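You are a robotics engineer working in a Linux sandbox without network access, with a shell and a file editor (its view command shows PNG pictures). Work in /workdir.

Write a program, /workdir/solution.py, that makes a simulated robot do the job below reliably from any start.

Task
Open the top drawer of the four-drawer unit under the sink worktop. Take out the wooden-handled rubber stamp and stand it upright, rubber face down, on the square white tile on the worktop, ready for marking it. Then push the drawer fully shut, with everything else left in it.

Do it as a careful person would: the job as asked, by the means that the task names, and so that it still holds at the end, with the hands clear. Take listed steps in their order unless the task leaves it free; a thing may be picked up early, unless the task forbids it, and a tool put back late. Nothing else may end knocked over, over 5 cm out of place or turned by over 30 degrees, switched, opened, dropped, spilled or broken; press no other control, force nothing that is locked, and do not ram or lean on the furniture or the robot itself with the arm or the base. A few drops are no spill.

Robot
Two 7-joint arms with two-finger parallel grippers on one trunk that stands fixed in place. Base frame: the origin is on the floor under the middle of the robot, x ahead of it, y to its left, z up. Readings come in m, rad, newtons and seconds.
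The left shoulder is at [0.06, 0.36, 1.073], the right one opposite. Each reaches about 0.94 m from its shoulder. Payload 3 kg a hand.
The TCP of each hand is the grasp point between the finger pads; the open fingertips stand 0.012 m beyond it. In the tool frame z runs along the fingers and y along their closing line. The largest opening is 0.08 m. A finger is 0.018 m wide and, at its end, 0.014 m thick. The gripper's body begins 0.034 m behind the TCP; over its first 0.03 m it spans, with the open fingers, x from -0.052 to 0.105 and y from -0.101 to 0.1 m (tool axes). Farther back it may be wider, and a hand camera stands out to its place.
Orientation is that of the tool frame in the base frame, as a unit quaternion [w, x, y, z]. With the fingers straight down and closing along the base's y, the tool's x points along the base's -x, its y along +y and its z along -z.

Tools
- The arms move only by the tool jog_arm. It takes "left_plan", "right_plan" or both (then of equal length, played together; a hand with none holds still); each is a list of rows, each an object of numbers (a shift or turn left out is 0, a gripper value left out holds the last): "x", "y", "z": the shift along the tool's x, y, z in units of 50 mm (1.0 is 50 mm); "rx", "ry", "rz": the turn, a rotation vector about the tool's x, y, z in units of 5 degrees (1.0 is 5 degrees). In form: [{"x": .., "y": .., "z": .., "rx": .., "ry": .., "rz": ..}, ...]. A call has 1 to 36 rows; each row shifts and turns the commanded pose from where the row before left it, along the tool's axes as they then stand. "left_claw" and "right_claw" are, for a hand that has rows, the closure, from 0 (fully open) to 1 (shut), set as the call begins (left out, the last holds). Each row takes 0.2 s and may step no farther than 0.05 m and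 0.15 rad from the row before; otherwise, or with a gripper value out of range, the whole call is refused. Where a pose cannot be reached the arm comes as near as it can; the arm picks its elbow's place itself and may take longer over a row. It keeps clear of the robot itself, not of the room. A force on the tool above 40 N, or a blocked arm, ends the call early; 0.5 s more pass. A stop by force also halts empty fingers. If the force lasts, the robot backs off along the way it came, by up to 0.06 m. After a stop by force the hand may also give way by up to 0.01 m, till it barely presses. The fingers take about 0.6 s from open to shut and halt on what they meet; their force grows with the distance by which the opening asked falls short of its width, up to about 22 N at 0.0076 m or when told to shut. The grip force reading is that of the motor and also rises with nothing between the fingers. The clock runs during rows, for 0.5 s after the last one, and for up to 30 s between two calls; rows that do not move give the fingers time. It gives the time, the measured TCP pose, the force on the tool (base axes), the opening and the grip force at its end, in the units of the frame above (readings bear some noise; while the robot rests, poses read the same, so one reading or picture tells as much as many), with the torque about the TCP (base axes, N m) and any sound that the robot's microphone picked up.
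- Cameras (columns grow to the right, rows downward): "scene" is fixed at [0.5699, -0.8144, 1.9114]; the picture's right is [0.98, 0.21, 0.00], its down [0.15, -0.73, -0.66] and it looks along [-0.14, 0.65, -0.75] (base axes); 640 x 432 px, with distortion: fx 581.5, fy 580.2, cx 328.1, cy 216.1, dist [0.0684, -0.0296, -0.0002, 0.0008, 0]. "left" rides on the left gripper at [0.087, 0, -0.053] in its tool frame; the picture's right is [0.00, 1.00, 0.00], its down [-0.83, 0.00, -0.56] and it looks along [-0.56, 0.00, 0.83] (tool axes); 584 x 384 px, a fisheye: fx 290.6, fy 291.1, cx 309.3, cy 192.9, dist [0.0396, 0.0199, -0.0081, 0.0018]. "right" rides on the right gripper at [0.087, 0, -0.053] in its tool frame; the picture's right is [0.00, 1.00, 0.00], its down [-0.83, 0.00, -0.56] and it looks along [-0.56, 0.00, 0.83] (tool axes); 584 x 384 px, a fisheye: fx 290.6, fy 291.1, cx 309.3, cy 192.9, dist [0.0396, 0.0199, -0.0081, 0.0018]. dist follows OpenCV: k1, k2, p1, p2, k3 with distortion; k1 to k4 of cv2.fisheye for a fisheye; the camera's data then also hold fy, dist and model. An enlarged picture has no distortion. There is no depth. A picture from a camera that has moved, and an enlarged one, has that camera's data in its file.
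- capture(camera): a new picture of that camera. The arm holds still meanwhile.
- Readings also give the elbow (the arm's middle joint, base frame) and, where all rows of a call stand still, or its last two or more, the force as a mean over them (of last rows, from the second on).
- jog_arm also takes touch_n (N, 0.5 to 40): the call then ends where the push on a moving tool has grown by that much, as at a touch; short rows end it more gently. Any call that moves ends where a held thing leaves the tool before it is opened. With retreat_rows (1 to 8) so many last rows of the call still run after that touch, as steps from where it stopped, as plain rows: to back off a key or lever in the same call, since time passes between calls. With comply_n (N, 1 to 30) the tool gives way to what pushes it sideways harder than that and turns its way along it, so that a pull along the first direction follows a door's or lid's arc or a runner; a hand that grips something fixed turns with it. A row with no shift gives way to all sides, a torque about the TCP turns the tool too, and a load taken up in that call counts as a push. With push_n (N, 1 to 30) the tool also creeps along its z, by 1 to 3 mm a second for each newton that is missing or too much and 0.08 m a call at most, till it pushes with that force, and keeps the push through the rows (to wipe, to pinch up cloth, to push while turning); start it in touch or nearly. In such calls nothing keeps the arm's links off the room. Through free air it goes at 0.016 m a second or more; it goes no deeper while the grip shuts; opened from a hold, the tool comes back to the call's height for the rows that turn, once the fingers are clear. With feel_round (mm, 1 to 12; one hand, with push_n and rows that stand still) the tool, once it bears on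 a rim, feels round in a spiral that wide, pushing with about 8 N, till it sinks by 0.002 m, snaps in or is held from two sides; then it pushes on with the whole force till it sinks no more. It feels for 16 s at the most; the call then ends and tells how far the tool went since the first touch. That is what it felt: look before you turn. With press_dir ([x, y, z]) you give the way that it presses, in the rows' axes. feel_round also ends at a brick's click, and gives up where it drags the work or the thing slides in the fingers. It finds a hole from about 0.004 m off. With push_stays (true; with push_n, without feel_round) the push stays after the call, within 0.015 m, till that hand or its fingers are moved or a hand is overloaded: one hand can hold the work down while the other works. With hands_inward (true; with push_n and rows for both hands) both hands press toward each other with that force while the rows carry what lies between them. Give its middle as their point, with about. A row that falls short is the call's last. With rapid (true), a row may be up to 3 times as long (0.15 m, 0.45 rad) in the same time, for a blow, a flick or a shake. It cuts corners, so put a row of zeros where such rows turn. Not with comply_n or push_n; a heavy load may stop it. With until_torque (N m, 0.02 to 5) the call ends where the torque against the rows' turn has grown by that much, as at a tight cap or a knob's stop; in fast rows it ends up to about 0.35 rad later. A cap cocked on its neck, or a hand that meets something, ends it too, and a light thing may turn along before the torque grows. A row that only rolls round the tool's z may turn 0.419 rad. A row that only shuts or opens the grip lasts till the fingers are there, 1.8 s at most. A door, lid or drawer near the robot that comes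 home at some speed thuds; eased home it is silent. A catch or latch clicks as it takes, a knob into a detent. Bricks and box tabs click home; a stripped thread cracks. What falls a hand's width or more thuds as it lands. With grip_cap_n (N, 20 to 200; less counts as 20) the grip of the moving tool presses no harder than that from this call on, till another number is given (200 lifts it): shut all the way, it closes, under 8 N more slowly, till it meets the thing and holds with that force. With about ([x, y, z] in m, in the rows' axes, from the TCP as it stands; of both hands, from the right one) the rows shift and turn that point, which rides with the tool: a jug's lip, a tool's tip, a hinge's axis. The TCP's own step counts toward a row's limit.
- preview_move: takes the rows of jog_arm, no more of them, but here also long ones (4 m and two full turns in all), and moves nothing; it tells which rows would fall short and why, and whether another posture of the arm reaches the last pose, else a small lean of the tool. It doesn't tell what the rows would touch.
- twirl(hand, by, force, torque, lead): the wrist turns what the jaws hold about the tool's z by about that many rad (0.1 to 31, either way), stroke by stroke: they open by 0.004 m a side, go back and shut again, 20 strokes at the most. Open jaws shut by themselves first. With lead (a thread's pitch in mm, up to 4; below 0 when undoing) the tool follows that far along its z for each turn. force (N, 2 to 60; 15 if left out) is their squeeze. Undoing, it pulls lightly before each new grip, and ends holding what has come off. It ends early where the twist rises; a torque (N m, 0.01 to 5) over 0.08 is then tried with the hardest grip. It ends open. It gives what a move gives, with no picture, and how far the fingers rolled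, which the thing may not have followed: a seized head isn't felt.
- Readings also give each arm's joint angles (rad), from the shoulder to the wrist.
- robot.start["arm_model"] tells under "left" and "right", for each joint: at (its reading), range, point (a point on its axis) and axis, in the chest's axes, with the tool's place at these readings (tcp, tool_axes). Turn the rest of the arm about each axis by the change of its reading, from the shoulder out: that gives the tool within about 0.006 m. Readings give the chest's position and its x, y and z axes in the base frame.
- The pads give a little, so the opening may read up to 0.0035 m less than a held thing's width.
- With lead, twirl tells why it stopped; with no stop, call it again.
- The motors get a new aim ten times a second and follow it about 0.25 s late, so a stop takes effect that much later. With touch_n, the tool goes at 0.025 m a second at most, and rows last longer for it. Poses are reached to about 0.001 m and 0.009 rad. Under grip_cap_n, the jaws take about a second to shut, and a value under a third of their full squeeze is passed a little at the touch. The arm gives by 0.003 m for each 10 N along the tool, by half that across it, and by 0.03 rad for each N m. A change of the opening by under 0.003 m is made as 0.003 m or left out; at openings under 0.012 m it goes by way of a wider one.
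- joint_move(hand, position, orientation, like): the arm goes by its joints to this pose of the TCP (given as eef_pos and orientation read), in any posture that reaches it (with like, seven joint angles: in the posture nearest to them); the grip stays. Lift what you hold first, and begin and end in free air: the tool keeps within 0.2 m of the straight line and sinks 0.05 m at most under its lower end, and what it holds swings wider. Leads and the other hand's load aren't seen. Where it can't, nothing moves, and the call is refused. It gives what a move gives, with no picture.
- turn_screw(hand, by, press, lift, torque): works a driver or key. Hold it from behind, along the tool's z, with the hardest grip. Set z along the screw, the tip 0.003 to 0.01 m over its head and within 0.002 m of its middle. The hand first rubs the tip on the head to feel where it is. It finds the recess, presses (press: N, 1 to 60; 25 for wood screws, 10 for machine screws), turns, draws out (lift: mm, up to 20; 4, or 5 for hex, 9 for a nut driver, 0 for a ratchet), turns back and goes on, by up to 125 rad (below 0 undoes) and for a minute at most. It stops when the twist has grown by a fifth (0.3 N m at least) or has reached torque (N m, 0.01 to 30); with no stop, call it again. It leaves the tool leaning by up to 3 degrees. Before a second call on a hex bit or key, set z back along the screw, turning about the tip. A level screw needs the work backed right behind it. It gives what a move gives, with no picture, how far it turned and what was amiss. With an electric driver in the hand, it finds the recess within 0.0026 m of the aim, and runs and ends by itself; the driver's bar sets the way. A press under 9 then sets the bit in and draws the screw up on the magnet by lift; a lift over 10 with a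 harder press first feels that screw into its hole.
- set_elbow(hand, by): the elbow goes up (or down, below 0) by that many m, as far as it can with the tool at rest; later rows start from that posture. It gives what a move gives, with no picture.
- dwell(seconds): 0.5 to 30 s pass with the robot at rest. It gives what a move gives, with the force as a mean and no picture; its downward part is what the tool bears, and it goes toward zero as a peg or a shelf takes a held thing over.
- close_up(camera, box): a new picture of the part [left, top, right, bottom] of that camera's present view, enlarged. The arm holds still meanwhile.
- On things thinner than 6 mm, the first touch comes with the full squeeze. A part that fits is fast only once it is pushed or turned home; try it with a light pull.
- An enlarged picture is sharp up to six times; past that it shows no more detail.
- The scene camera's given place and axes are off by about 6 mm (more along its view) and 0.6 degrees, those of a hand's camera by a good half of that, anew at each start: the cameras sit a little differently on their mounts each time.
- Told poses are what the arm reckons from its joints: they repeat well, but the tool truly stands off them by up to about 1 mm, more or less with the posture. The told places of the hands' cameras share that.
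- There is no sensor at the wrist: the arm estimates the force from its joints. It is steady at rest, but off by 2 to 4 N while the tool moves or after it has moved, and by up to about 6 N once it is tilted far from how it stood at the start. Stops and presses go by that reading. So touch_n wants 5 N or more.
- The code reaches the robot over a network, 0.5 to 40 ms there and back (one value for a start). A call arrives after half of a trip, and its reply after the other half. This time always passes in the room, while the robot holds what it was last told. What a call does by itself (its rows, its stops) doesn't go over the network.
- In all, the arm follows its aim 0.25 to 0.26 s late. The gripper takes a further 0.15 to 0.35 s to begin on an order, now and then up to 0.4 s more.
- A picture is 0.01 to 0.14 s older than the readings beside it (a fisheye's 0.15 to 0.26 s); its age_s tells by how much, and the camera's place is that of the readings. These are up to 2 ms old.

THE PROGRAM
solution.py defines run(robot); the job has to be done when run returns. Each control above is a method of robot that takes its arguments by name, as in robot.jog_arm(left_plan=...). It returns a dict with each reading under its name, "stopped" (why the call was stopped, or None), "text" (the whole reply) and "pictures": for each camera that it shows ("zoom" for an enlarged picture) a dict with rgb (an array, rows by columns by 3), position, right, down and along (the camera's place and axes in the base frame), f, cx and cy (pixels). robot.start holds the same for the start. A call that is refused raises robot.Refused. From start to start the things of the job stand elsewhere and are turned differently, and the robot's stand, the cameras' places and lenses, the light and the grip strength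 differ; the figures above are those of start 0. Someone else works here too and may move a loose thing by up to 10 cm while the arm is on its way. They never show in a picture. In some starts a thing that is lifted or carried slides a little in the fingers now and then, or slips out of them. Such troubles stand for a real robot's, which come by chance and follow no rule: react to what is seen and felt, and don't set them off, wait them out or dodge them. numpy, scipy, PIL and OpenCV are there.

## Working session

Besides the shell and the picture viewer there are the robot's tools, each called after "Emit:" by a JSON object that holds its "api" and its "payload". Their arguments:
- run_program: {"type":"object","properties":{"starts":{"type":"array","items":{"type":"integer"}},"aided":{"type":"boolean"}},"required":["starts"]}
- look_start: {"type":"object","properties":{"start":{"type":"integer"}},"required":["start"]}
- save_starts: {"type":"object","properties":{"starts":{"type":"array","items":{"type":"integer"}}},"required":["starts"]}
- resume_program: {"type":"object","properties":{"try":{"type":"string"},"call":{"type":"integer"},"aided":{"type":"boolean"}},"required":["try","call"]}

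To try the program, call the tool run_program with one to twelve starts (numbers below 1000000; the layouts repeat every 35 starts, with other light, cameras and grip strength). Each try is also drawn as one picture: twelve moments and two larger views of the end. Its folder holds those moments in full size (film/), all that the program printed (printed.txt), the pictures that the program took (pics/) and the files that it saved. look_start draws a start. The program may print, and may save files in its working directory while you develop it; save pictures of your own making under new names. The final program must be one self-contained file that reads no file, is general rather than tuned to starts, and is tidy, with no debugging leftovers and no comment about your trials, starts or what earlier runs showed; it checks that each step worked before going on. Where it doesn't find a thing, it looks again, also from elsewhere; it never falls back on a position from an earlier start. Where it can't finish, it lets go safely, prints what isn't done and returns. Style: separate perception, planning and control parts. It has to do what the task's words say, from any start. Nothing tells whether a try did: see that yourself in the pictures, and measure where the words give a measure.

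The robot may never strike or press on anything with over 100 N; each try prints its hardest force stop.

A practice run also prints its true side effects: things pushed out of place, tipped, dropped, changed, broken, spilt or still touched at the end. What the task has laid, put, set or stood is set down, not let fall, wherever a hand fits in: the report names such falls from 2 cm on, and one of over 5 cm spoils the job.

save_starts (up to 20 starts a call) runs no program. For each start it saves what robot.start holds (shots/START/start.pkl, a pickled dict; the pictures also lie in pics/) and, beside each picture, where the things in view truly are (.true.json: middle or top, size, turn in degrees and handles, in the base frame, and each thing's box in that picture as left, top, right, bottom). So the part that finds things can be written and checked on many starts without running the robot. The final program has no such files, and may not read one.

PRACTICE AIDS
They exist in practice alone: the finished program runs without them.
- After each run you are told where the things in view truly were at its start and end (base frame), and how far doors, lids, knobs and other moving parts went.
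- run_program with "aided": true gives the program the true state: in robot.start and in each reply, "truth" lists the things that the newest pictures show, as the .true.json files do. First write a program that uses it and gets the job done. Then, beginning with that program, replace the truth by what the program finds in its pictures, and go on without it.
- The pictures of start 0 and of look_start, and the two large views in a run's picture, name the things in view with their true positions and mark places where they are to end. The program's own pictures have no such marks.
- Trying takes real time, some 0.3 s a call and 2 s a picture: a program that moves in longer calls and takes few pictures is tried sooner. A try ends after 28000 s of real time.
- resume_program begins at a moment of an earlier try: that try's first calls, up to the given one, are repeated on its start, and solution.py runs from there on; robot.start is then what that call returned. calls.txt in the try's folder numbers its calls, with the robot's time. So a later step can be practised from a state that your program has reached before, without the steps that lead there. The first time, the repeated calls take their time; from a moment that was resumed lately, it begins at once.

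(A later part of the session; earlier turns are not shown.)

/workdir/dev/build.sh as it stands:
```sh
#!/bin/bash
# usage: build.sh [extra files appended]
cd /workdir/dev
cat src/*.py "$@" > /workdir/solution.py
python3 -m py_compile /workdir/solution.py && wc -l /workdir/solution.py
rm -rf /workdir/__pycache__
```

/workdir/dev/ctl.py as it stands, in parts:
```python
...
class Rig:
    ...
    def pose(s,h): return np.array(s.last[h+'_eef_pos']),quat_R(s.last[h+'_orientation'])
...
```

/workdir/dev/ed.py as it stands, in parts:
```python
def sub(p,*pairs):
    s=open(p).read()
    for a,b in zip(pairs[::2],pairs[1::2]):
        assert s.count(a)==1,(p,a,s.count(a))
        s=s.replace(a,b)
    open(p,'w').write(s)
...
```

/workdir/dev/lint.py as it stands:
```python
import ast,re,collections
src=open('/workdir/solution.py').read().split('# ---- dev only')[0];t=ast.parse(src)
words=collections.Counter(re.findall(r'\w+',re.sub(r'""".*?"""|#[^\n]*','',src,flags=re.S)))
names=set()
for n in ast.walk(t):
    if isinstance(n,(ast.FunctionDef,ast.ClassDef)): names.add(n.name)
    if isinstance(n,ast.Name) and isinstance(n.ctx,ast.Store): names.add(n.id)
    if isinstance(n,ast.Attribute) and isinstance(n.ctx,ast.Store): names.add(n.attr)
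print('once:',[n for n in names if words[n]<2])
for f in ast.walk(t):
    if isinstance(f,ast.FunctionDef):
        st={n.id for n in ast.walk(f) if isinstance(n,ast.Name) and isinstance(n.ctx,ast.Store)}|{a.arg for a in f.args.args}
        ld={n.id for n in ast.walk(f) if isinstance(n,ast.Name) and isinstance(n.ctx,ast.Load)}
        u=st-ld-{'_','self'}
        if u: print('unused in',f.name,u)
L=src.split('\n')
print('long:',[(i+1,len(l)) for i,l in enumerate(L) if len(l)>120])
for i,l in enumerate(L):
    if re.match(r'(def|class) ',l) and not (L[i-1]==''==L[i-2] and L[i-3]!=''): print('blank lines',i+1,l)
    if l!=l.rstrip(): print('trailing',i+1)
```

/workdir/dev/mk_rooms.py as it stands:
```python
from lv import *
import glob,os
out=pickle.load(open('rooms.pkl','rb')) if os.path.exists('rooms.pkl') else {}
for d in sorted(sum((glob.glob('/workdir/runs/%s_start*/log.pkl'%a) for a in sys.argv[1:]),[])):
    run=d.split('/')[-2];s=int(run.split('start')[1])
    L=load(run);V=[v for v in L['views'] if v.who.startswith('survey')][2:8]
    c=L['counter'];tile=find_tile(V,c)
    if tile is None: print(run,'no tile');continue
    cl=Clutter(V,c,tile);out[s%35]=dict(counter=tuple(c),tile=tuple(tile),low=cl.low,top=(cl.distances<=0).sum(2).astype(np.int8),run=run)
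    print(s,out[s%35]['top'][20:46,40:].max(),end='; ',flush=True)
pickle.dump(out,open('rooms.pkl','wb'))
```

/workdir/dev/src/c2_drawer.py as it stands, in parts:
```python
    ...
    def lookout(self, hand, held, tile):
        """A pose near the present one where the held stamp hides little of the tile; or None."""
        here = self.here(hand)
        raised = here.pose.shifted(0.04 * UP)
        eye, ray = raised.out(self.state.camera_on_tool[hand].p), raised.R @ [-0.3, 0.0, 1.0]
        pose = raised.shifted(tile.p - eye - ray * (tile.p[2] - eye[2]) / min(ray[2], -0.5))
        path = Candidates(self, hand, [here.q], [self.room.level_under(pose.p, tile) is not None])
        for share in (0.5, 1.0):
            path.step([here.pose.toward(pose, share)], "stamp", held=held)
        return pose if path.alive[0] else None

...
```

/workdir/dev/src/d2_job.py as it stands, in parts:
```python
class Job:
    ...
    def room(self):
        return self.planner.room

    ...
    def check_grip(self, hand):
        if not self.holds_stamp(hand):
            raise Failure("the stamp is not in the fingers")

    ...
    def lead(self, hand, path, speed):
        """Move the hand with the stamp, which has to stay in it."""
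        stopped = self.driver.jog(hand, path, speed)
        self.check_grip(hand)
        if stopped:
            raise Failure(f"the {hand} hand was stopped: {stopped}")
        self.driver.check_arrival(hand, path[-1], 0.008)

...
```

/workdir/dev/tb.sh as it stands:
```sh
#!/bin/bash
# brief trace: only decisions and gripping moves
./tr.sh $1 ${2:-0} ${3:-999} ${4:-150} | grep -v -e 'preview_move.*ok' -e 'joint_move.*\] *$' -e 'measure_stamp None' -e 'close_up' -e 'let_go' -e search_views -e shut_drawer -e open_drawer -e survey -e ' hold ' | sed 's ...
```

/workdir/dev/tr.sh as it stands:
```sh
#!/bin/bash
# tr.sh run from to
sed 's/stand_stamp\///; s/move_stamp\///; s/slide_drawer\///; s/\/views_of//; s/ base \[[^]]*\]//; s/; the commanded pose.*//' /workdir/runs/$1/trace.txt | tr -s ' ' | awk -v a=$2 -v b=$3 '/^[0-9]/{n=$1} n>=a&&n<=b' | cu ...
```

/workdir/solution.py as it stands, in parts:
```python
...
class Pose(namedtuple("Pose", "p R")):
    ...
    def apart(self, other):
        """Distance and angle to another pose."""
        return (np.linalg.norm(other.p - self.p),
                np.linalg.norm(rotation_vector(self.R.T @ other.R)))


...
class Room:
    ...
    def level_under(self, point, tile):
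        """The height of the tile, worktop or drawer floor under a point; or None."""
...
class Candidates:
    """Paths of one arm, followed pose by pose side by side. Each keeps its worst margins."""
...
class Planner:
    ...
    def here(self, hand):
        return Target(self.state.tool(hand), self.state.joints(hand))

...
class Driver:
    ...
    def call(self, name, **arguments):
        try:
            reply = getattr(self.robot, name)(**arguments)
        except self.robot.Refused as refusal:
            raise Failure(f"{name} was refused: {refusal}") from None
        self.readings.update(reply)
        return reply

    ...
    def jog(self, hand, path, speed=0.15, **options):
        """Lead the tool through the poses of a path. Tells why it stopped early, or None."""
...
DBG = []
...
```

```bash
cd /workdir/dev && python3 mk_rooms.py 025 >/dev/null; grep -H -e "ARM" -e leant -e -i\ thud /workdir/runs/025_*/trace.txt | sed 's#/workdir/runs/025_##; s#/trace.txt##' | tr -s ' ' | cut -c1-170 | head -14; grep -il "thud" /workdir/runs/02[45]_*/trace.txt; ./tb.sh 025_start48 0 999 130 | grep -v -e "take_stamp \[.*g0.0[378]" -e find_opening -e counter | cut -c1-125
```

```text
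start35:105 191 jog_arm l shut_drawer/slide_drawer/slide_leg/slide [-0.094 -0.001 0.807] g0.0119 F [-6.5 -4.1 -1.8] ARM 13 q [ 0.913 0.628 -0.098 1.943 -0.798 1.059 0.707
start37:43 69 jog_arm r open_drawer/slide_drawer/slide_leg/slide [-0.301 -0.001 0.806] g0.0117 F [ 3.8 3.2 -3.5] ARM 23 q [ 0.993 0.375 0.248 2.421 -1.56 0.796 1.051]
start37:44 72 jog_arm r open_drawer/slide_drawer [-0.301 -0.001 0.806] g0.0377 F [ 1.4 -0. -1.3] ARM 23 q [ 0.993 0.375 0.248 2.421 -1.562 0.796 1.051]
start37:101 180 jog_arm r shut_drawer/slide_drawer/take_handle [-0.301 0.001 0.807] g0.0380 F [-0.8 -0.1 -1.2] ARM 24 q [ 1.201 0.365 0.044 2.419 -1.517 0.737 1.054]
start37:102 181 jog_arm r shut_drawer/slide_drawer/take_handle [-0.301 0.001 0.807] g0.0117 F [-1. 0.1 -1. ] ARM 23 q [ 1.201 0.365 0.045 2.419 -1.517 0.737 1.047]
start37:103 185 jog_arm r shut_drawer/slide_drawer/slide_leg/slide [-0.093 0. 0.807] g0.0117 F [-4. 1.2 1.9] ARM 13 q [ 0.934 0.555 -0.105 2.091 -1.679 0.499 0.836]
start38:48 74 jog_arm l open_drawer/slide_drawer [-0.27 0.061 0.822] g0.0378 F [-1.3 0.6 -2.8] ARM 15 q [ 1.463 0.616 -0.175 2.049 -2.028 0.763 -1.768]
start38:98 163 jog_arm l shut_drawer/slide_drawer [-0.271 0.061 0.821] g0.0378 F [-1.6 1.2 -1.3] ARM 18 q [ 1.319 0.607 -0.021 2.058 -2.058 0.826 -1.806]
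start38:101 169 jog_arm l shut_drawer/slide_drawer/slide_leg/slide [-0.092 0.047 0.807] g0.0119 F [-3.7 6.4 -1.9] ARM -46 q [ 1.094 0.829 -0.11 1.679 -2.262 0.571 -1.81 ]
start38:105 175 jog_arm l shut_drawer/slide_drawer/slide_leg/slide [-0.034 0.046 0.805] g0.0119 F [-5.1 -1.5 -1.1] ARM 16 q [ 1.173 0.99 -0.211 1.587 -2.384 0.941 -1.778]
start39:103 180 jog_arm r shut_drawer/slide_drawer/slide_leg/slide [-0.092 0.044 0.807] g0.0117 F [-2.1 -3.4 3.2] ARM 15 q [ 0.813 0.611 -0.066 1.991 -1.695 0.475 -2.384]
start40:113 197 jog_arm r shut_drawer/slide_drawer/slide_leg/slide [-0.092 -0.001 0.807] g0.0116 F [-3.3 -3.6 -0.1] ARM 13 q [ 0.906 0.599 -0.12 2.009 -1.014 0.866 0.829]
start42:45 73 jog_arm l open_drawer/slide_drawer/slide_leg/slide [-0.301 -0. 0.807] g0.0117 F [ 2.3 -2.4 0.3] ARM 20 q [ 1.073 0.396 0.309 2.391 -1.452 0.876 1.061]
start42:46 75 jog_arm l open_drawer/slide_drawer [-0.302 0. 0.806] g0.0377 F [-0.2 -0.3 0.4] ARM 19 q [ 1.073 0.396 0.309 2.393 -1.454 0.874 1.059]
 find_tile [ 0.295 -0.017 0.917] yaw 52.3 up 1.00 
 spot_stamp [-0.164 0.118 0.767] yaw 145.3 up 1.00 0.91 
60 101  l locate_stamp [-0.213 0.068 0.957] g0.0800 F [ 0.9 1.8 -0.5] 
 measure_stamp [-0.164 0.115 0.767] yaw -34.1 up 1.00 
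 pick right (0.0, 0.42) 0.83 room 24.7
 check_stamp [-0.164 0.115 0.767] yaw -33.5 up 1.00 
79 140  r take_stamp [-0.162 0.115 0.831] g0.0272 F [ 1. -1.5 3.1] 
80 144  r take_stamp/lead [-0.135 0.099 1.028] g0.0259 F [2. 1.1 0. ] 
 check_held [-0.151 0.099 0.967] yaw -36.7 up 0.97 
84 150  r deliver/carry/lead [ 0.061 -0.053 1.043] g0.0258 F [ 0.2 -1.1 -0.3] 
85 152  r set_down [ 0.06 -0.052 0.994] g0.0258 F [-0.6 -0.4 1.2] 
86 157  r set_down [ 0.061 -0.052 0.975] g0.0258 F [-1.6 -0.8 0.5]  20 (right hand): the force on the tool ch
 spot_stamp [ 0.064 -0.051 0.91 ] yaw -35.2 up 1.00 0.97 
 measure_stamp [ 0.063 -0.051 0.91 ] yaw -36.5 up 1.00 
 find_tile [ 0.287 -0.016 0.917] yaw 52.3 up 1.00 
 pick right (-0.6, 0.0) 0.44 room 47.1
 check_stamp [ 0.063 -0.051 0.91 ] yaw -37.1 up 1.00 
106 197  r take_stamp [ 0.064 -0.05 0.972] g0.0259 F [ 0.2 -0. 0.6] 
107 199  r take_stamp/lead [ 0.063 -0.05 1.072] g0.0259 F [ 0.2 0.9 -0.9] 
 check_held same 
111 202  r deliver/carry/lead [ 0.082 -0.047 1.034] g0.0000 F [-2.4 -2. -1. ]  5 (right hand): the held thing
 spot_stamp [ 0.146 -0.025 0.945] yaw -159.5 up -0.34 0.43 ; [ 0.146 -0.025 0.945] base [0.7252, -0.0629] yaw -159.7 up -0.34
 measure_stamp [ 0.146 -0.025 0.945] yaw -161.0 up -0.34 
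 find_tile [ 0.289 -0.019 0.917] yaw 54.3 up 1.00 
 pick right (1, np.float64(0.0), np.float64(0.0), 0.0, 0) 1.00 room 34.2
 check_stamp [ 0.146 -0.025 0.945] yaw -160.4 up -0.34 
131 249  r take_stamp [ 0.163 -0.019 1.035] g0.0478 F [0.1 0.1 0.4] 
132 250  r take_stamp [ 0.163 -0.02 0.999] g0.0478 F [ 0.4 -1.1 0.3] 
133 252  r take_stamp [ 0.163 -0.019 0.964] g0.0478 F [-0.3 -2.7 0.6] 
135 256  r take_stamp/lead [ 0.164 -0.02 1.066] g0.0300 F [ 0. 0.4 -2.6] 
 check_held same 
139 261  r deliver/carry/lead [ 0.053 -0.046 1.035] g0.0300 F [-0.1 -0.2 -0.8] 
 check_held same 
142 265  r set_down [ 0.054 -0.045 0.984] g0.0300 F [ 0.8 0.1 -1.2] 
143 270  r set_down [ 0.053 -0.045 0.964] g0.0300 F [ 0.8 -2.4 1.4]  19 (right hand): the force on the tool c
 spot_stamp [ 0.041 -0.032 0.945] yaw 134.2 up -0.34 0.99 
 measure_stamp [ 0.04 -0.033 0.945] yaw 134.2 up -0.34 
 find_tile [ 0.288 -0.018 0.917] yaw 52.3 up 1.00 
 pick right (-1.5, 0.0) 2.29 room 5.9
 check_stamp [ 0.042 -0.033 0.945] yaw 134.2 up -0.34 
168 320  r take_stamp [ 0.083 -0.077 0.931] g0.0260 F [1.7 1.3 0.6] 
169 322  r take_stamp/lead [ 0.082 -0.076 1.031] g0.0260 F [ 2. -0.3 -0.9] 
 check_held same 
173 329  r deliver/carry/lead [ 0.054 -0.051 1.041] g0.0260 F [ 0.4 -0. -1.4] 
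 check_held same 
176 332  r set_down [ 0.054 -0.052 0.992] g0.0260 F [-0.2 -2.6 0.7] 
177 337  r set_down [ 0.055 -0.051 0.972] g0.0260 F [ 0.3 -2.9 0.3]  20 (right hand): the force on the tool c
 spot_stamp [ 0.063 -0.053 0.91 ] yaw -14.7 up 1.00 0.99 
 measure_stamp [ 0.062 -0.053 0.91 ] yaw -14.9 up 1.00 
 find_tile [ 0.288 -0.018 0.917] yaw 52.3 up 1.00 
 pick right (-0.6, 0.0) 0.44 room 47.1
 check_stamp [ 0.062 -0.053 0.91 ] yaw -14.7 up 1.00 
198 382  r take_stamp [ 0.064 -0.052 0.971] g0.0262 F [-1. 1.2 1.9] 
199 383  r take_stamp/lead [ 0.063 -0.052 1.034] g0.0000 F [ 1. -0.7 -1.3]  5 (right hand): the held thing le
 spot_stamp [ 0.066 -0.029 0.926] yaw -13.2 up -0.04 0.93 
 measure_stamp [ 0.066 -0.029 0.926] yaw -13.7 up -0.04 
 find_tile [ 0.287 -0.016 0.917] yaw 52.3 up 1.00 
 pick right (0, np.float64(0.0), np.float64(0.0), 0.0, 0) 1.07 room 16.3
 check_stamp [ 0.066 -0.029 0.926] yaw -13.7 up -0.04 
222 444  r take_stamp [ 0.069 -0.017 0.939] g0.0595 F [-0.9 0.5 -0.2] 
223 446  r take_stamp/lead [ 0.069 -0.016 1.045] g0.0495 F [ 0.2 -0.1 -0.8]  8 (right hand): the held thing l
224 450  r set_down [ 0.069 -0.017 0.958] g0.0000 F [-0. -0.1 2.9] 
 spot_stamp [ 0.048 -0.078 0.926] yaw 47.2 up -0.04 0.99 
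 measure_stamp [ 0.047 -0.079 0.926] yaw 47.5 up -0.04 
 find_tile [ 0.288 -0.018 0.917] yaw 52.3 up 1.00 
 pick right (-1.3, 0.0) 2.26 room 5.6
 check_stamp None 
 spot_stamp [ 0.055 -0.15 0.926] yaw 51.1 up -0.04 1.00 
 measure_stamp [ 0.054 -0.151 0.926] yaw 52.2 up -0.04 
 find_tile [ 0.286 -0.017 0.917] yaw 54.3 up 1.00 
 pick right (-1.3, 0.0) 2.26 room 5.6
 check_stamp [ 0.055 -0.151 0.926] yaw 52.2 up -0.04 
270 535  r take_stamp [ 0.106 -0.189 0.93 ] g0.0260 F [-0.1 1.3 1.4] 
271 538  r take_stamp/lead [ 0.103 -0.19 1.033] g0.0260 F [ 0.8 -0. -1.3] 
 check_held same 
275 543  r deliver/carry/lead [ 0.279 -0.014 1.05 ] g0.0260 F [-0.7 -1.2 -1.3] 
 check_held same 
 find_tile None 
279 549  r deliver/follow_tile/lead [-0.114 0.041 1.091] g0.0260 F [ 1. -0.3 1.3] 
 check_held [-0.098 0.06 1.032] yaw 86.4 up 0.94 
 find_tile [ 0.287 -0.019 0.917] yaw 52.3 up 1.00 
282 555  r deliver/follow_tile/lead [ 0.279 -0.015 1.051] g0.0260 F [-1.8 -1.3 -0.2] 
284 558  r deliver/carry/lead [ 0.28 -0.016 1.048] g0.0260 F [-1.4 -1.2 -1.6] 
 check_held same 
 find_tile None 
288 564  r deliver/follow_tile/lead [-0.009 0.167 1.089] g0.0259 F [ 1.1 -1.7 -0.1] 
 check_held same 
 find_tile [ 0.288 -0.018 0.917] yaw 52.3 up 1.00 
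291 569  r deliver/follow_tile/lead [ 0.28 -0.016 1.049] g0.0257 F [ 1.2 -1.5 -1.1] 
292 572  r set_down [ 0.28 -0.016 1. ] g0.0257 F [ 0.6 -1.3 1.1] 
293 576  r set_down [ 0.28 -0.016 0.987] g0.0257 F [-0.6 -1.8 2. ]  16 (right hand): the force on the tool ch
294 577  r set_down [ 0.281 -0.016 0.987] g0.0257 F [-0.7 -1.9 1.5]  5 (right hand): the force on the tool ch
 spot_stamp [ 0.277 -0.044 0.917] yaw 71.2 up 1.00 0.97 
 measure_stamp [ 0.277 -0.043 0.917] yaw 68.8 up 1.00 
 find_tile [ 0.287 -0.019 0.917] yaw 52.3 up 1.00 
 pick right (-0.6, 0.0) 0.44 room 38.5
 check_stamp [ 0.277 -0.044 0.917] yaw 69.0 up 1.00 
316 613  r take_stamp [ 0.276 -0.042 0.98 ] g0.0258 F [-0. -0.6 -0.3] 
317 615  r take_stamp/lead [ 0.276 -0.043 1.08 ] g0.0258 F [ 0.9 0.1 -0.6] 
 check_held same 
321 619  r deliver/carry/lead [ 0.286 -0.018 1.049] g0.0258 F [ 0.9 -1. 0.3] 
 check_held same 
 find_tile [ 0.29 -0.019 0.917] yaw 52.3 up 1.00 
324 623  r set_down [ 0.286 -0.019 1. ] g0.0256 F [ 0.8 -0.6 0.1] 
325 627  r set_down [ 0.286 -0.019 0.982] g0.0256 F [ 0.2 -1.4 1.6]  18 (right hand): the force on the tool c
 spot_stamp [ 0.287 -0.022 0.917] yaw 68.5 up 1.00 0.97 
 measure_stamp [ 0.287 -0.021 0.917] yaw 69.0 up 1.00 
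 find_tile [ 0.288 -0.018 0.917] yaw 52.3 up 1.00 
 spot_stamp [ 0.287 -0.022 0.917] yaw 68.4 up 1.00 0.97 
 measure_stamp [ 0.287 -0.021 0.917] yaw 67.9 up 1.00 
 find_tile [ 0.288 -0.018 0.917] yaw 52.3 up 1.00 
cpu 153 {'right': array([-0.001, 0. , 0.002, 0.001, 0.002, -0.003]), 'left': array([ 0. , -0.001, -0.002, -0.003, -0. , 0.005
```

```bash
cd /workdir/dev && cat > /tmp/e.py <<'EOF'
from ed import *
sub('src/c2_drawer.py','''        path = Candidates(self, hand, [here.q], [self.room.level_under(pose.p, tile) is not None])
''','''        near = here.pose.apart(pose)[0] < 0.2 and self.room.level_under(pose.p, tile) is not None
        path = Candidates(self, hand, [here.q], [near])
''')
sub('src/d2_job.py','''        stopped = self.driver.jog(hand, path, speed)
        self.check_grip(hand)
''','''        stopped = self.driver.jog(hand, path, speed)
        if stopped:
            self.driver.call("dwell", seconds=0.5)      # empty fingers take a moment to shut
        self.check_grip(hand)
''')
EOF
PYTHONPATH=. python3 /tmp/e.py; ./build.sh; python3 lint.py | head -2; grep -n -i -E "debug|DBG|trial|start [0-9]|earlier run|layout|open\(|pickle|truth|imwrite" /workdir/solution.py
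```

```text
1866 /workdir/solution.py
once: ['run']
long: []
```

Emit:
{"api": "run_program", "payload": {"starts": [54,55,56,57,58,59,60,61,62,63,64,65]}}

```text
start 54: the program ran to its end; ended at 238 s after 128 calls; force stops 0; side effects: none; picture: runs/026_start54/film.png
truly, at the start (base frame, m): top worktop drawer middle [0.776, 0.013, 0.788], slid to 0.0 (shut 0.0, open 0.475); blank tile middle [0.597, -0.074, 0.913], turned 50.0 degrees; sponge middle [0.648, 0.17, 0.926]; storage jar lid middle [0.848, -0.15, 1.004], turned -90.0 degrees; storage jar middle [0.848, -0.15, 0.96], turned -90.0 degrees
truly, at the end (base frame, m): top worktop drawer middle [0.776, 0.013, 0.788], slid to 0.0 (shut 0.0, open 0.475); rubber stamp middle [0.6, -0.073, 0.954], turned -156.0 degrees; blank tile middle [0.597, -0.074, 0.913], turned 50.0 degrees
truly, parts that move: top worktop drawer slides from 0 (shut) to 475 (open) mm: 0 at the start, 0 to 301 on the way, 0 at the end; water spray trigger turns from 0 (shut) to 20 (open) degrees: -0 at the start, -0 to -0 on the way, -0 at the end; second worktop drawer slides from 0 (shut) to 475 (open) mm: 0 at the start, 0 to 0 on the way, 0 at the end; third worktop drawer slides from 0 (shut) to 475 (open) mm: 0 at the start, 0 to 0 on the way, 0 at the end
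The stamp stands on the tile and the drawer is shut.

start 55: the program ran to its end; ended at 231 s after 128 calls; force stops 0; side effects: none; picture: runs/026_start55/film.png
truly, at the start (base frame, m): top worktop drawer middle [0.926, -0.036, 0.788], slid to 0.0 (shut 0.0, open 0.475); blank tile middle [0.743, -0.05, 0.913], turned 62.0 degrees; sponge middle [0.798, 0.12, 0.926]
truly, at the end (base frame, m): top worktop drawer middle [0.926, -0.036, 0.788], slid to 0.0 (shut 0.0, open 0.475); rubber stamp middle [0.741, -0.049, 0.954], turned -125.0 degrees; blank tile middle [0.743, -0.05, 0.913], turned 62.0 degrees
truly, parts that move: top worktop drawer slides from 0 (shut) to 475 (open) mm: 0 at the start, 0 to 299.1 on the way, 0 at the end; water spray trigger turns from 0 (shut) to 20 (open) degrees: -0 at the start, -0 to -0 on the way, -0 at the end; second worktop drawer slides from 0 (shut) to 475 (open) mm: 0 at the start, 0 to 0 on the way, 0 at the end; third worktop drawer slides from 0 (shut) to 475 (open) mm: 0 at the start, 0 to 0 on the way, 0 at the end
The stamp stands on the tile and the drawer is shut.

start 56: the program ran to its end; ended at 230 s after 127 calls; force stops 0; side effects: none; picture: runs/026_start56/film.png
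truly, at the start (base frame, m): top worktop drawer middle [0.826, -0.036, 0.788], slid to 0.0 (shut 0.0, open 0.475); blank tile middle [0.847, -0.018, 0.913], turned 62.0 degrees; sponge middle [0.698, 0.12, 0.926]; storage jar lid middle [0.898, -0.2, 1.004], turned -90.0 degrees; storage jar middle [0.898, -0.2, 0.96], turned -90.0 degrees
truly, at the end (base frame, m): top worktop drawer middle [0.826, -0.036, 0.788], slid to 0.0 (shut 0.0, open 0.475); rubber stamp middle [0.845, -0.017, 0.954], turned -118.0 degrees; blank tile middle [0.847, -0.018, 0.913], turned 62.0 degrees
truly, parts that move: top worktop drawer slides from 0 (shut) to 475 (open) mm: 0 at the start, 0 to 299.3 on the way, 0 at the end; water spray trigger turns from 0 (shut) to 20 (open) degrees: -0 at the start, -0 to -0 on the way, -0 at the end; second worktop drawer slides from 0 (shut) to 475 (open) mm: 0 at the start, 0 to 0 on the way, 0 at the end; third worktop drawer slides from 0 (shut) to 475 (open) mm: 0 at the start, 0 to 0 on the way, 0 at the end
The stamp stands on the tile and the drawer is shut.

start 57: the program ran to its end; ended at 226 s after 124 calls; force stops 0; side effects: none; picture: runs/026_start57/film.png
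truly, at the start (base frame, m): top worktop drawer middle [0.876, -0.087, 0.788], slid to 0.0 (shut 0.0, open 0.475); blank tile middle [0.87, -0.089, 0.913], turned 149.0 degrees; sponge middle [0.748, 0.07, 0.926]
truly, at the end (base frame, m): top worktop drawer middle [0.876, -0.087, 0.788], slid to 0.0006 (shut 0.0, open 0.475); rubber stamp middle [0.868, -0.09, 0.954], turned 83.0 degrees; blank tile middle [0.87, -0.089, 0.913], turned 149.0 degrees
truly, parts that move: top worktop drawer slides from 0 (shut) to 475 (open) mm: 0 at the start, 0 to 298.9 on the way, 0.6 at the end; water spray trigger turns from 0 (shut) to 20 (open) degrees: -0 at the start, -0 to -0 on the way, -0 at the end; second worktop drawer slides from 0 (shut) to 475 (open) mm: 0 at the start, 0 to 0 on the way, 0 at the end; third worktop drawer slides from 0 (shut) to 475 (open) mm: 0 at the start, 0 to 0 on the way, 0 at the end
The stamp stands on the tile and the drawer is shut.

start 58: the program ran to its end; ended at 452 s after 232 calls; force stops 0; side effects: none; picture: runs/026_start58/film.png
truly, at the start (base frame, m): top worktop drawer middle [0.926, 0.063, 0.788], slid to 0.0 (shut 0.0, open 0.475); blank tile middle [0.85, -0.116, 0.913], turned 79.0 degrees; sponge middle [0.798, 0.22, 0.926]
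truly, at the end (base frame, m): top worktop drawer middle [0.926, 0.063, 0.788], slid to 0.0003 (shut 0.0, open 0.475); rubber stamp middle [0.852, -0.113, 0.954], turned -17.0 degrees; blank tile middle [0.85, -0.116, 0.913], turned 79.0 degrees
truly, parts that move: top worktop drawer slides from 0 (shut) to 475 (open) mm: 0 at the start, 0 to 300.8 on the way, 0.3 at the end; water spray trigger turns from 0 (shut) to 20 (open) degrees: -0 at the start, -0 to -0 on the way, -0 at the end; second worktop drawer slides from 0 (shut) to 475 (open) mm: 0 at the start, 0 to 0 on the way, 0 at the end; third worktop drawer slides from 0 (shut) to 475 (open) mm: 0 at the start, 0 to 0 on the way, 0 at the end
Setback: the stamp is not in the fingers.
Setback: the stamp is not in the fingers.
The stamp stands on the tile and the drawer is shut.

start 59: the program ran to its end; ended at 233 s after 129 calls; force stops 0; side effects: none; picture: runs/026_start59/film.png
truly, at the start (base frame, m): top worktop drawer middle [0.776, 0.013, 0.788], slid to 0.0 (shut 0.0, open 0.475); blank tile middle [0.599, -0.131, 0.913], turned 24.0 degrees; sponge middle [0.648, 0.17, 0.926]; storage jar lid middle [0.848, -0.15, 1.004], turned -90.0 degrees; storage jar middle [0.848, -0.15, 0.96], turned -90.0 degrees; water spray trigger middle [0.977, 0.13, 1.09], turned to -0.0 degrees (shut 0.0, open 20.0)
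truly, at the end (base frame, m): top worktop drawer middle [0.776, 0.013, 0.788], slid to 0.0 (shut 0.0, open 0.475); rubber stamp middle [0.595, -0.134, 0.954], turned -177.0 degrees; blank tile middle [0.599, -0.131, 0.913], turned 24.0 degrees
truly, parts that move: top worktop drawer slides from 0 (shut) to 475 (open) mm: 0 at the start, 0 to 298.4 on the way, 0 at the end; water spray trigger turns from 0 (shut) to 20 (open) degrees: -0 at the start, -0 to -0 on the way, -0 at the end; second worktop drawer slides from 0 (shut) to 475 (open) mm: 0 at the start, 0 to 0 on the way, 0 at the end; third worktop drawer slides from 0 (shut) to 475 (open) mm: 0 at the start, 0 to 0 on the way, 0 at the end
The stamp stands on the tile and the drawer is shut.

start 60: the program ran to its end; ended at 236 s after 132 calls; force stops 0; side effects: none; picture: runs/026_start60/film.png
truly, at the start (base frame, m): top worktop drawer middle [0.976, -0.086, 0.788], slid to 0.0 (shut 0.0, open 0.475); blank tile middle [0.855, -0.133, 0.913], turned 88.0 degrees; sponge middle [0.848, 0.07, 0.926]
truly, at the end (base frame, m): top worktop drawer middle [0.976, -0.086, 0.788], slid to 0.0001 (shut 0.0, open 0.475); rubber stamp middle [0.865, -0.133, 0.954], turned 101.0 degrees; blank tile middle [0.855, -0.133, 0.913], turned 88.0 degrees
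truly, parts that move: top worktop drawer slides from 0 (shut) to 475 (open) mm: 0 at the start, 0 to 297.8 on the way, 0.1 at the end; water spray trigger turns from 0 (shut) to 20 (open) degrees: -0 at the start, -0 to -0 on the way, -0 at the end; second worktop drawer slides from 0 (shut) to 475 (open) mm: 0 at the start, 0 to 0 on the way, 0 at the end; third worktop drawer slides from 0 (shut) to 475 (open) mm: 0 at the start, 0 to 0 on the way, 0 at the end
The stamp stands on the tile and the drawer is shut.

start 61: the program ran to its end; ended at 233 s after 127 calls; force stops 0; side effects: none; picture: runs/026_start61/film.png
truly, at the start (base frame, m): top worktop drawer middle [0.876, 0.014, 0.788], slid to 0.0 (shut 0.0, open 0.475); blank tile middle [0.724, -0.011, 0.913], turned -158.0 degrees; sponge middle [0.748, 0.17, 0.926]; storage jar lid middle [0.948, -0.15, 1.004], turned -90.0 degrees
truly, at the end (base frame, m): top worktop drawer middle [0.876, 0.014, 0.788], slid to 0.0003 (shut 0.0, open 0.475); rubber stamp middle [0.726, -0.016, 0.954], turned -160.0 degrees; blank tile middle [0.724, -0.011, 0.913], turned -158.0 degrees
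truly, parts that move: top worktop drawer slides from 0 (shut) to 475 (open) mm: 0 at the start, 0 to 298.4 on the way, 0.3 at the end; water spray trigger turns from 0 (shut) to 20 (open) degrees: -0 at the start, -0 to -0 on the way, -0 at the end; second worktop drawer slides from 0 (shut) to 475 (open) mm: 0 at the start, 0 to 0 on the way, 0 at the end; third worktop drawer slides from 0 (shut) to 475 (open) mm: 0 at the start, 0 to 0 on the way, 0 at the end
The stamp stands on the tile and the drawer is shut.

start 62: the program ran to its end; ended at 251 s after 133 calls; force stops 0; side effects: none; picture: runs/026_start62/film.png
truly, at the start (base frame, m): top worktop drawer middle [0.976, 0.013, 0.788], slid to 0.0 (shut 0.0, open 0.475); blank tile middle [0.838, -0.06, 0.913], turned -104.0 degrees
truly, at the end (base frame, m): top worktop drawer middle [0.976, 0.013, 0.788], slid to 0.0002 (shut 0.0, open 0.475); rubber stamp middle [0.838, -0.065, 0.954], turned 68.0 degrees; blank tile middle [0.838, -0.06, 0.913], turned -104.0 degrees
truly, parts that move: top worktop drawer slides from 0 (shut) to 475 (open) mm: 0 at the start, 0 to 298 on the way, 0.2 at the end; water spray trigger turns from 0 (shut) to 20 (open) degrees: -0 at the start, -0 to -0 on the way, -0 at the end; second worktop drawer slides from 0 (shut) to 475 (open) mm: 0 at the start, 0 to 0 on the way, 0 at the end; third worktop drawer slides from 0 (shut) to 475 (open) mm: 0 at the start, 0 to 0 on the way, 0 at the end
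The stamp stands on the tile and the drawer is shut.

start 63: the program ran to its end; ended at 230 s after 126 calls; force stops 1, the hardest at 40 N; side effects: none; picture: runs/026_start63/film.png
truly, at the start (base frame, m): top worktop drawer middle [0.826, -0.037, 0.788], slid to 0.0 (shut 0.0, open 0.475); blank tile middle [0.785, -0.009, 0.913], turned 4.0 degrees; sponge middle [0.698, 0.12, 0.926]; storage jar lid middle [0.898, -0.2, 1.004], turned -90.0 degrees; storage jar middle [0.898, -0.2, 0.96], turned -90.0 degrees
truly, at the end (base frame, m): top worktop drawer middle [0.826, -0.037, 0.788], slid to 0.0 (shut 0.0, open 0.475); rubber stamp middle [0.783, -0.011, 0.954], turned 178.0 degrees; blank tile middle [0.785, -0.009, 0.913], turned 4.0 degrees
truly, parts that move: top worktop drawer slides from 0 (shut) to 475 (open) mm: 0 at the start, 0 to 299.9 on the way, 0 at the end; water spray trigger turns from 0 (shut) to 20 (open) degrees: -0 at the start, -0 to -0 on the way, -0 at the end; second worktop drawer slides from 0 (shut) to 475 (open) mm: 0 at the start, 0 to 0 on the way, 0 at the end; third worktop drawer slides from 0 (shut) to 475 (open) mm: 0 at the start, 0 to 0 on the way, 0 at the end
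The stamp stands on the tile and the drawer is shut.

start 64: the program ran to its end; ended at 247 s after 136 calls; force stops 0; side effects: none; picture: runs/026_start64/film.png
truly, at the start (base frame, m): top worktop drawer middle [0.926, -0.037, 0.788], slid to 0.0 (shut 0.0, open 0.475); blank tile middle [0.809, -0.168, 0.913], turned 176.0 degrees; sponge middle [0.798, 0.12, 0.926]
truly, at the end (base frame, m): top worktop drawer middle [0.926, -0.037, 0.788], slid to 0.0 (shut 0.0, open 0.475); rubber stamp middle [0.811, -0.169, 0.954], turned 153.0 degrees; blank tile middle [0.809, -0.168, 0.913], turned 176.0 degrees
truly, parts that move: top worktop drawer slides from 0 (shut) to 475 (open) mm: 0 at the start, 0 to 297.7 on the way, 0 at the end; water spray trigger turns from 0 (shut) to 20 (open) degrees: -0 at the start, -0 to -0 on the way, -0 at the end; second worktop drawer slides from 0 (shut) to 475 (open) mm: 0 at the start, 0 to 0 on the way, 0 at the end; third worktop drawer slides from 0 (shut) to 475 (open) mm: 0 at the start, 0 to 0 on the way, 0 at the end
The stamp stands on the tile and the drawer is shut.

start 65: the program ran to its end; ended at 225 s after 125 calls; force stops 0; side effects: none; picture: runs/026_start65/film.png
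truly, at the start (base frame, m): top worktop drawer middle [0.826, 0.063, 0.788], slid to 0.0 (shut 0.0, open 0.475); blank tile middle [0.777, -0.055, 0.913], turned -115.0 degrees; sponge middle [0.698, 0.22, 0.926]; storage jar lid middle [0.898, -0.1, 1.004], turned -90.0 degrees; storage jar middle [0.898, -0.1, 0.96], turned -90.0 degrees
truly, at the end (base frame, m): top worktop drawer middle [0.826, 0.063, 0.788], slid to 0.0 (shut 0.0, open 0.475); rubber stamp middle [0.773, -0.055, 0.954], turned 48.0 degrees; blank tile middle [0.777, -0.055, 0.913], turned -115.0 degrees
truly, parts that move: top worktop drawer slides from 0 (shut) to 475 (open) mm: 0 at the start, 0 to 297.6 on the way, 0 at the end; water spray trigger turns from 0 (shut) to 20 (open) degrees: -0 at the start, -0 to -0 on the way, -0 at the end; second worktop drawer slides from 0 (shut) to 475 (open) mm: 0 at the start, 0 to 0 on the way, 0 at the end; third worktop drawer slides from 0 (shut) to 475 (open) mm: 0 at the start, 0 to 0 on the way, 0 at the end
The stamp stands on the tile and the drawer is shut.
```

```bash
cd /workdir; ls runs | tail -15; wc -l solution.py; grep -nE "DBG|debug|open\(|imwrite|truth|pickle" solution.py | head; cd dev && python3 lint.py; cat ../runs/026_start58/printed.txt; echo ----; cat ../runs/026_start63/printed.txt; echo; head -40 ../runs/026_start63/calls.txt
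```

```text
025_start48
025_start49
025_start50
026_start54
026_start55
026_start56
026_start57
026_start58
026_start59
026_start60
026_start61
026_start62
026_start63
026_start64
026_start65
1866 solution.py
once: ['run']
long: []
blank lines 90 class Pose(namedtuple("Pose", "p R")):
blank lines 220 class Grid:
blank lines 768 class Arm:
blank lines 1327 class Driver:
Setback: the stamp is not in the fingers.
Setback: the stamp is not in the fingers.
The stamp stands on the tile and the drawer is shut.
----
The stamp stands on the tile and the drawer is shut.

1 1.7 s joint_move
2 2.7 s dwell
3 2.7 s capture
4 4.1 s joint_move
5 5.1 s dwell
6 5.1 s capture
7 7.7 s joint_move
8 10.3 s joint_move
9 11.3 s dwell
10 11.3 s close_up
11 13.7 s joint_move
12 14.8 s dwell
13 14.8 s close_up
14 17.3 s joint_move
15 18.3 s dwell
16 18.3 s close_up
17 20.8 s joint_move
18 23.9 s joint_move
19 24.9 s dwell
20 24.9 s close_up
21 28.2 s joint_move
22 29.2 s dwell
23 29.2 s close_up
24 31.7 s joint_move
25 32.7 s dwell
26 32.7 s close_up
27 36.7 s joint_move
28 39.1 s joint_move
29 42.1 s joint_move
30 43.1 s dwell
31 43.1 s close_up
32 48.1 s joint_move
33 50.2 s joint_move
34 52.9 s joint_move
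35 52.9 s preview_move
36 54.4 s jog_arm
37 56.5 s jog_arm
38 58.5 s jog_arm
39 60.2 s jog_arm
40 62.3 s jog_arm
```

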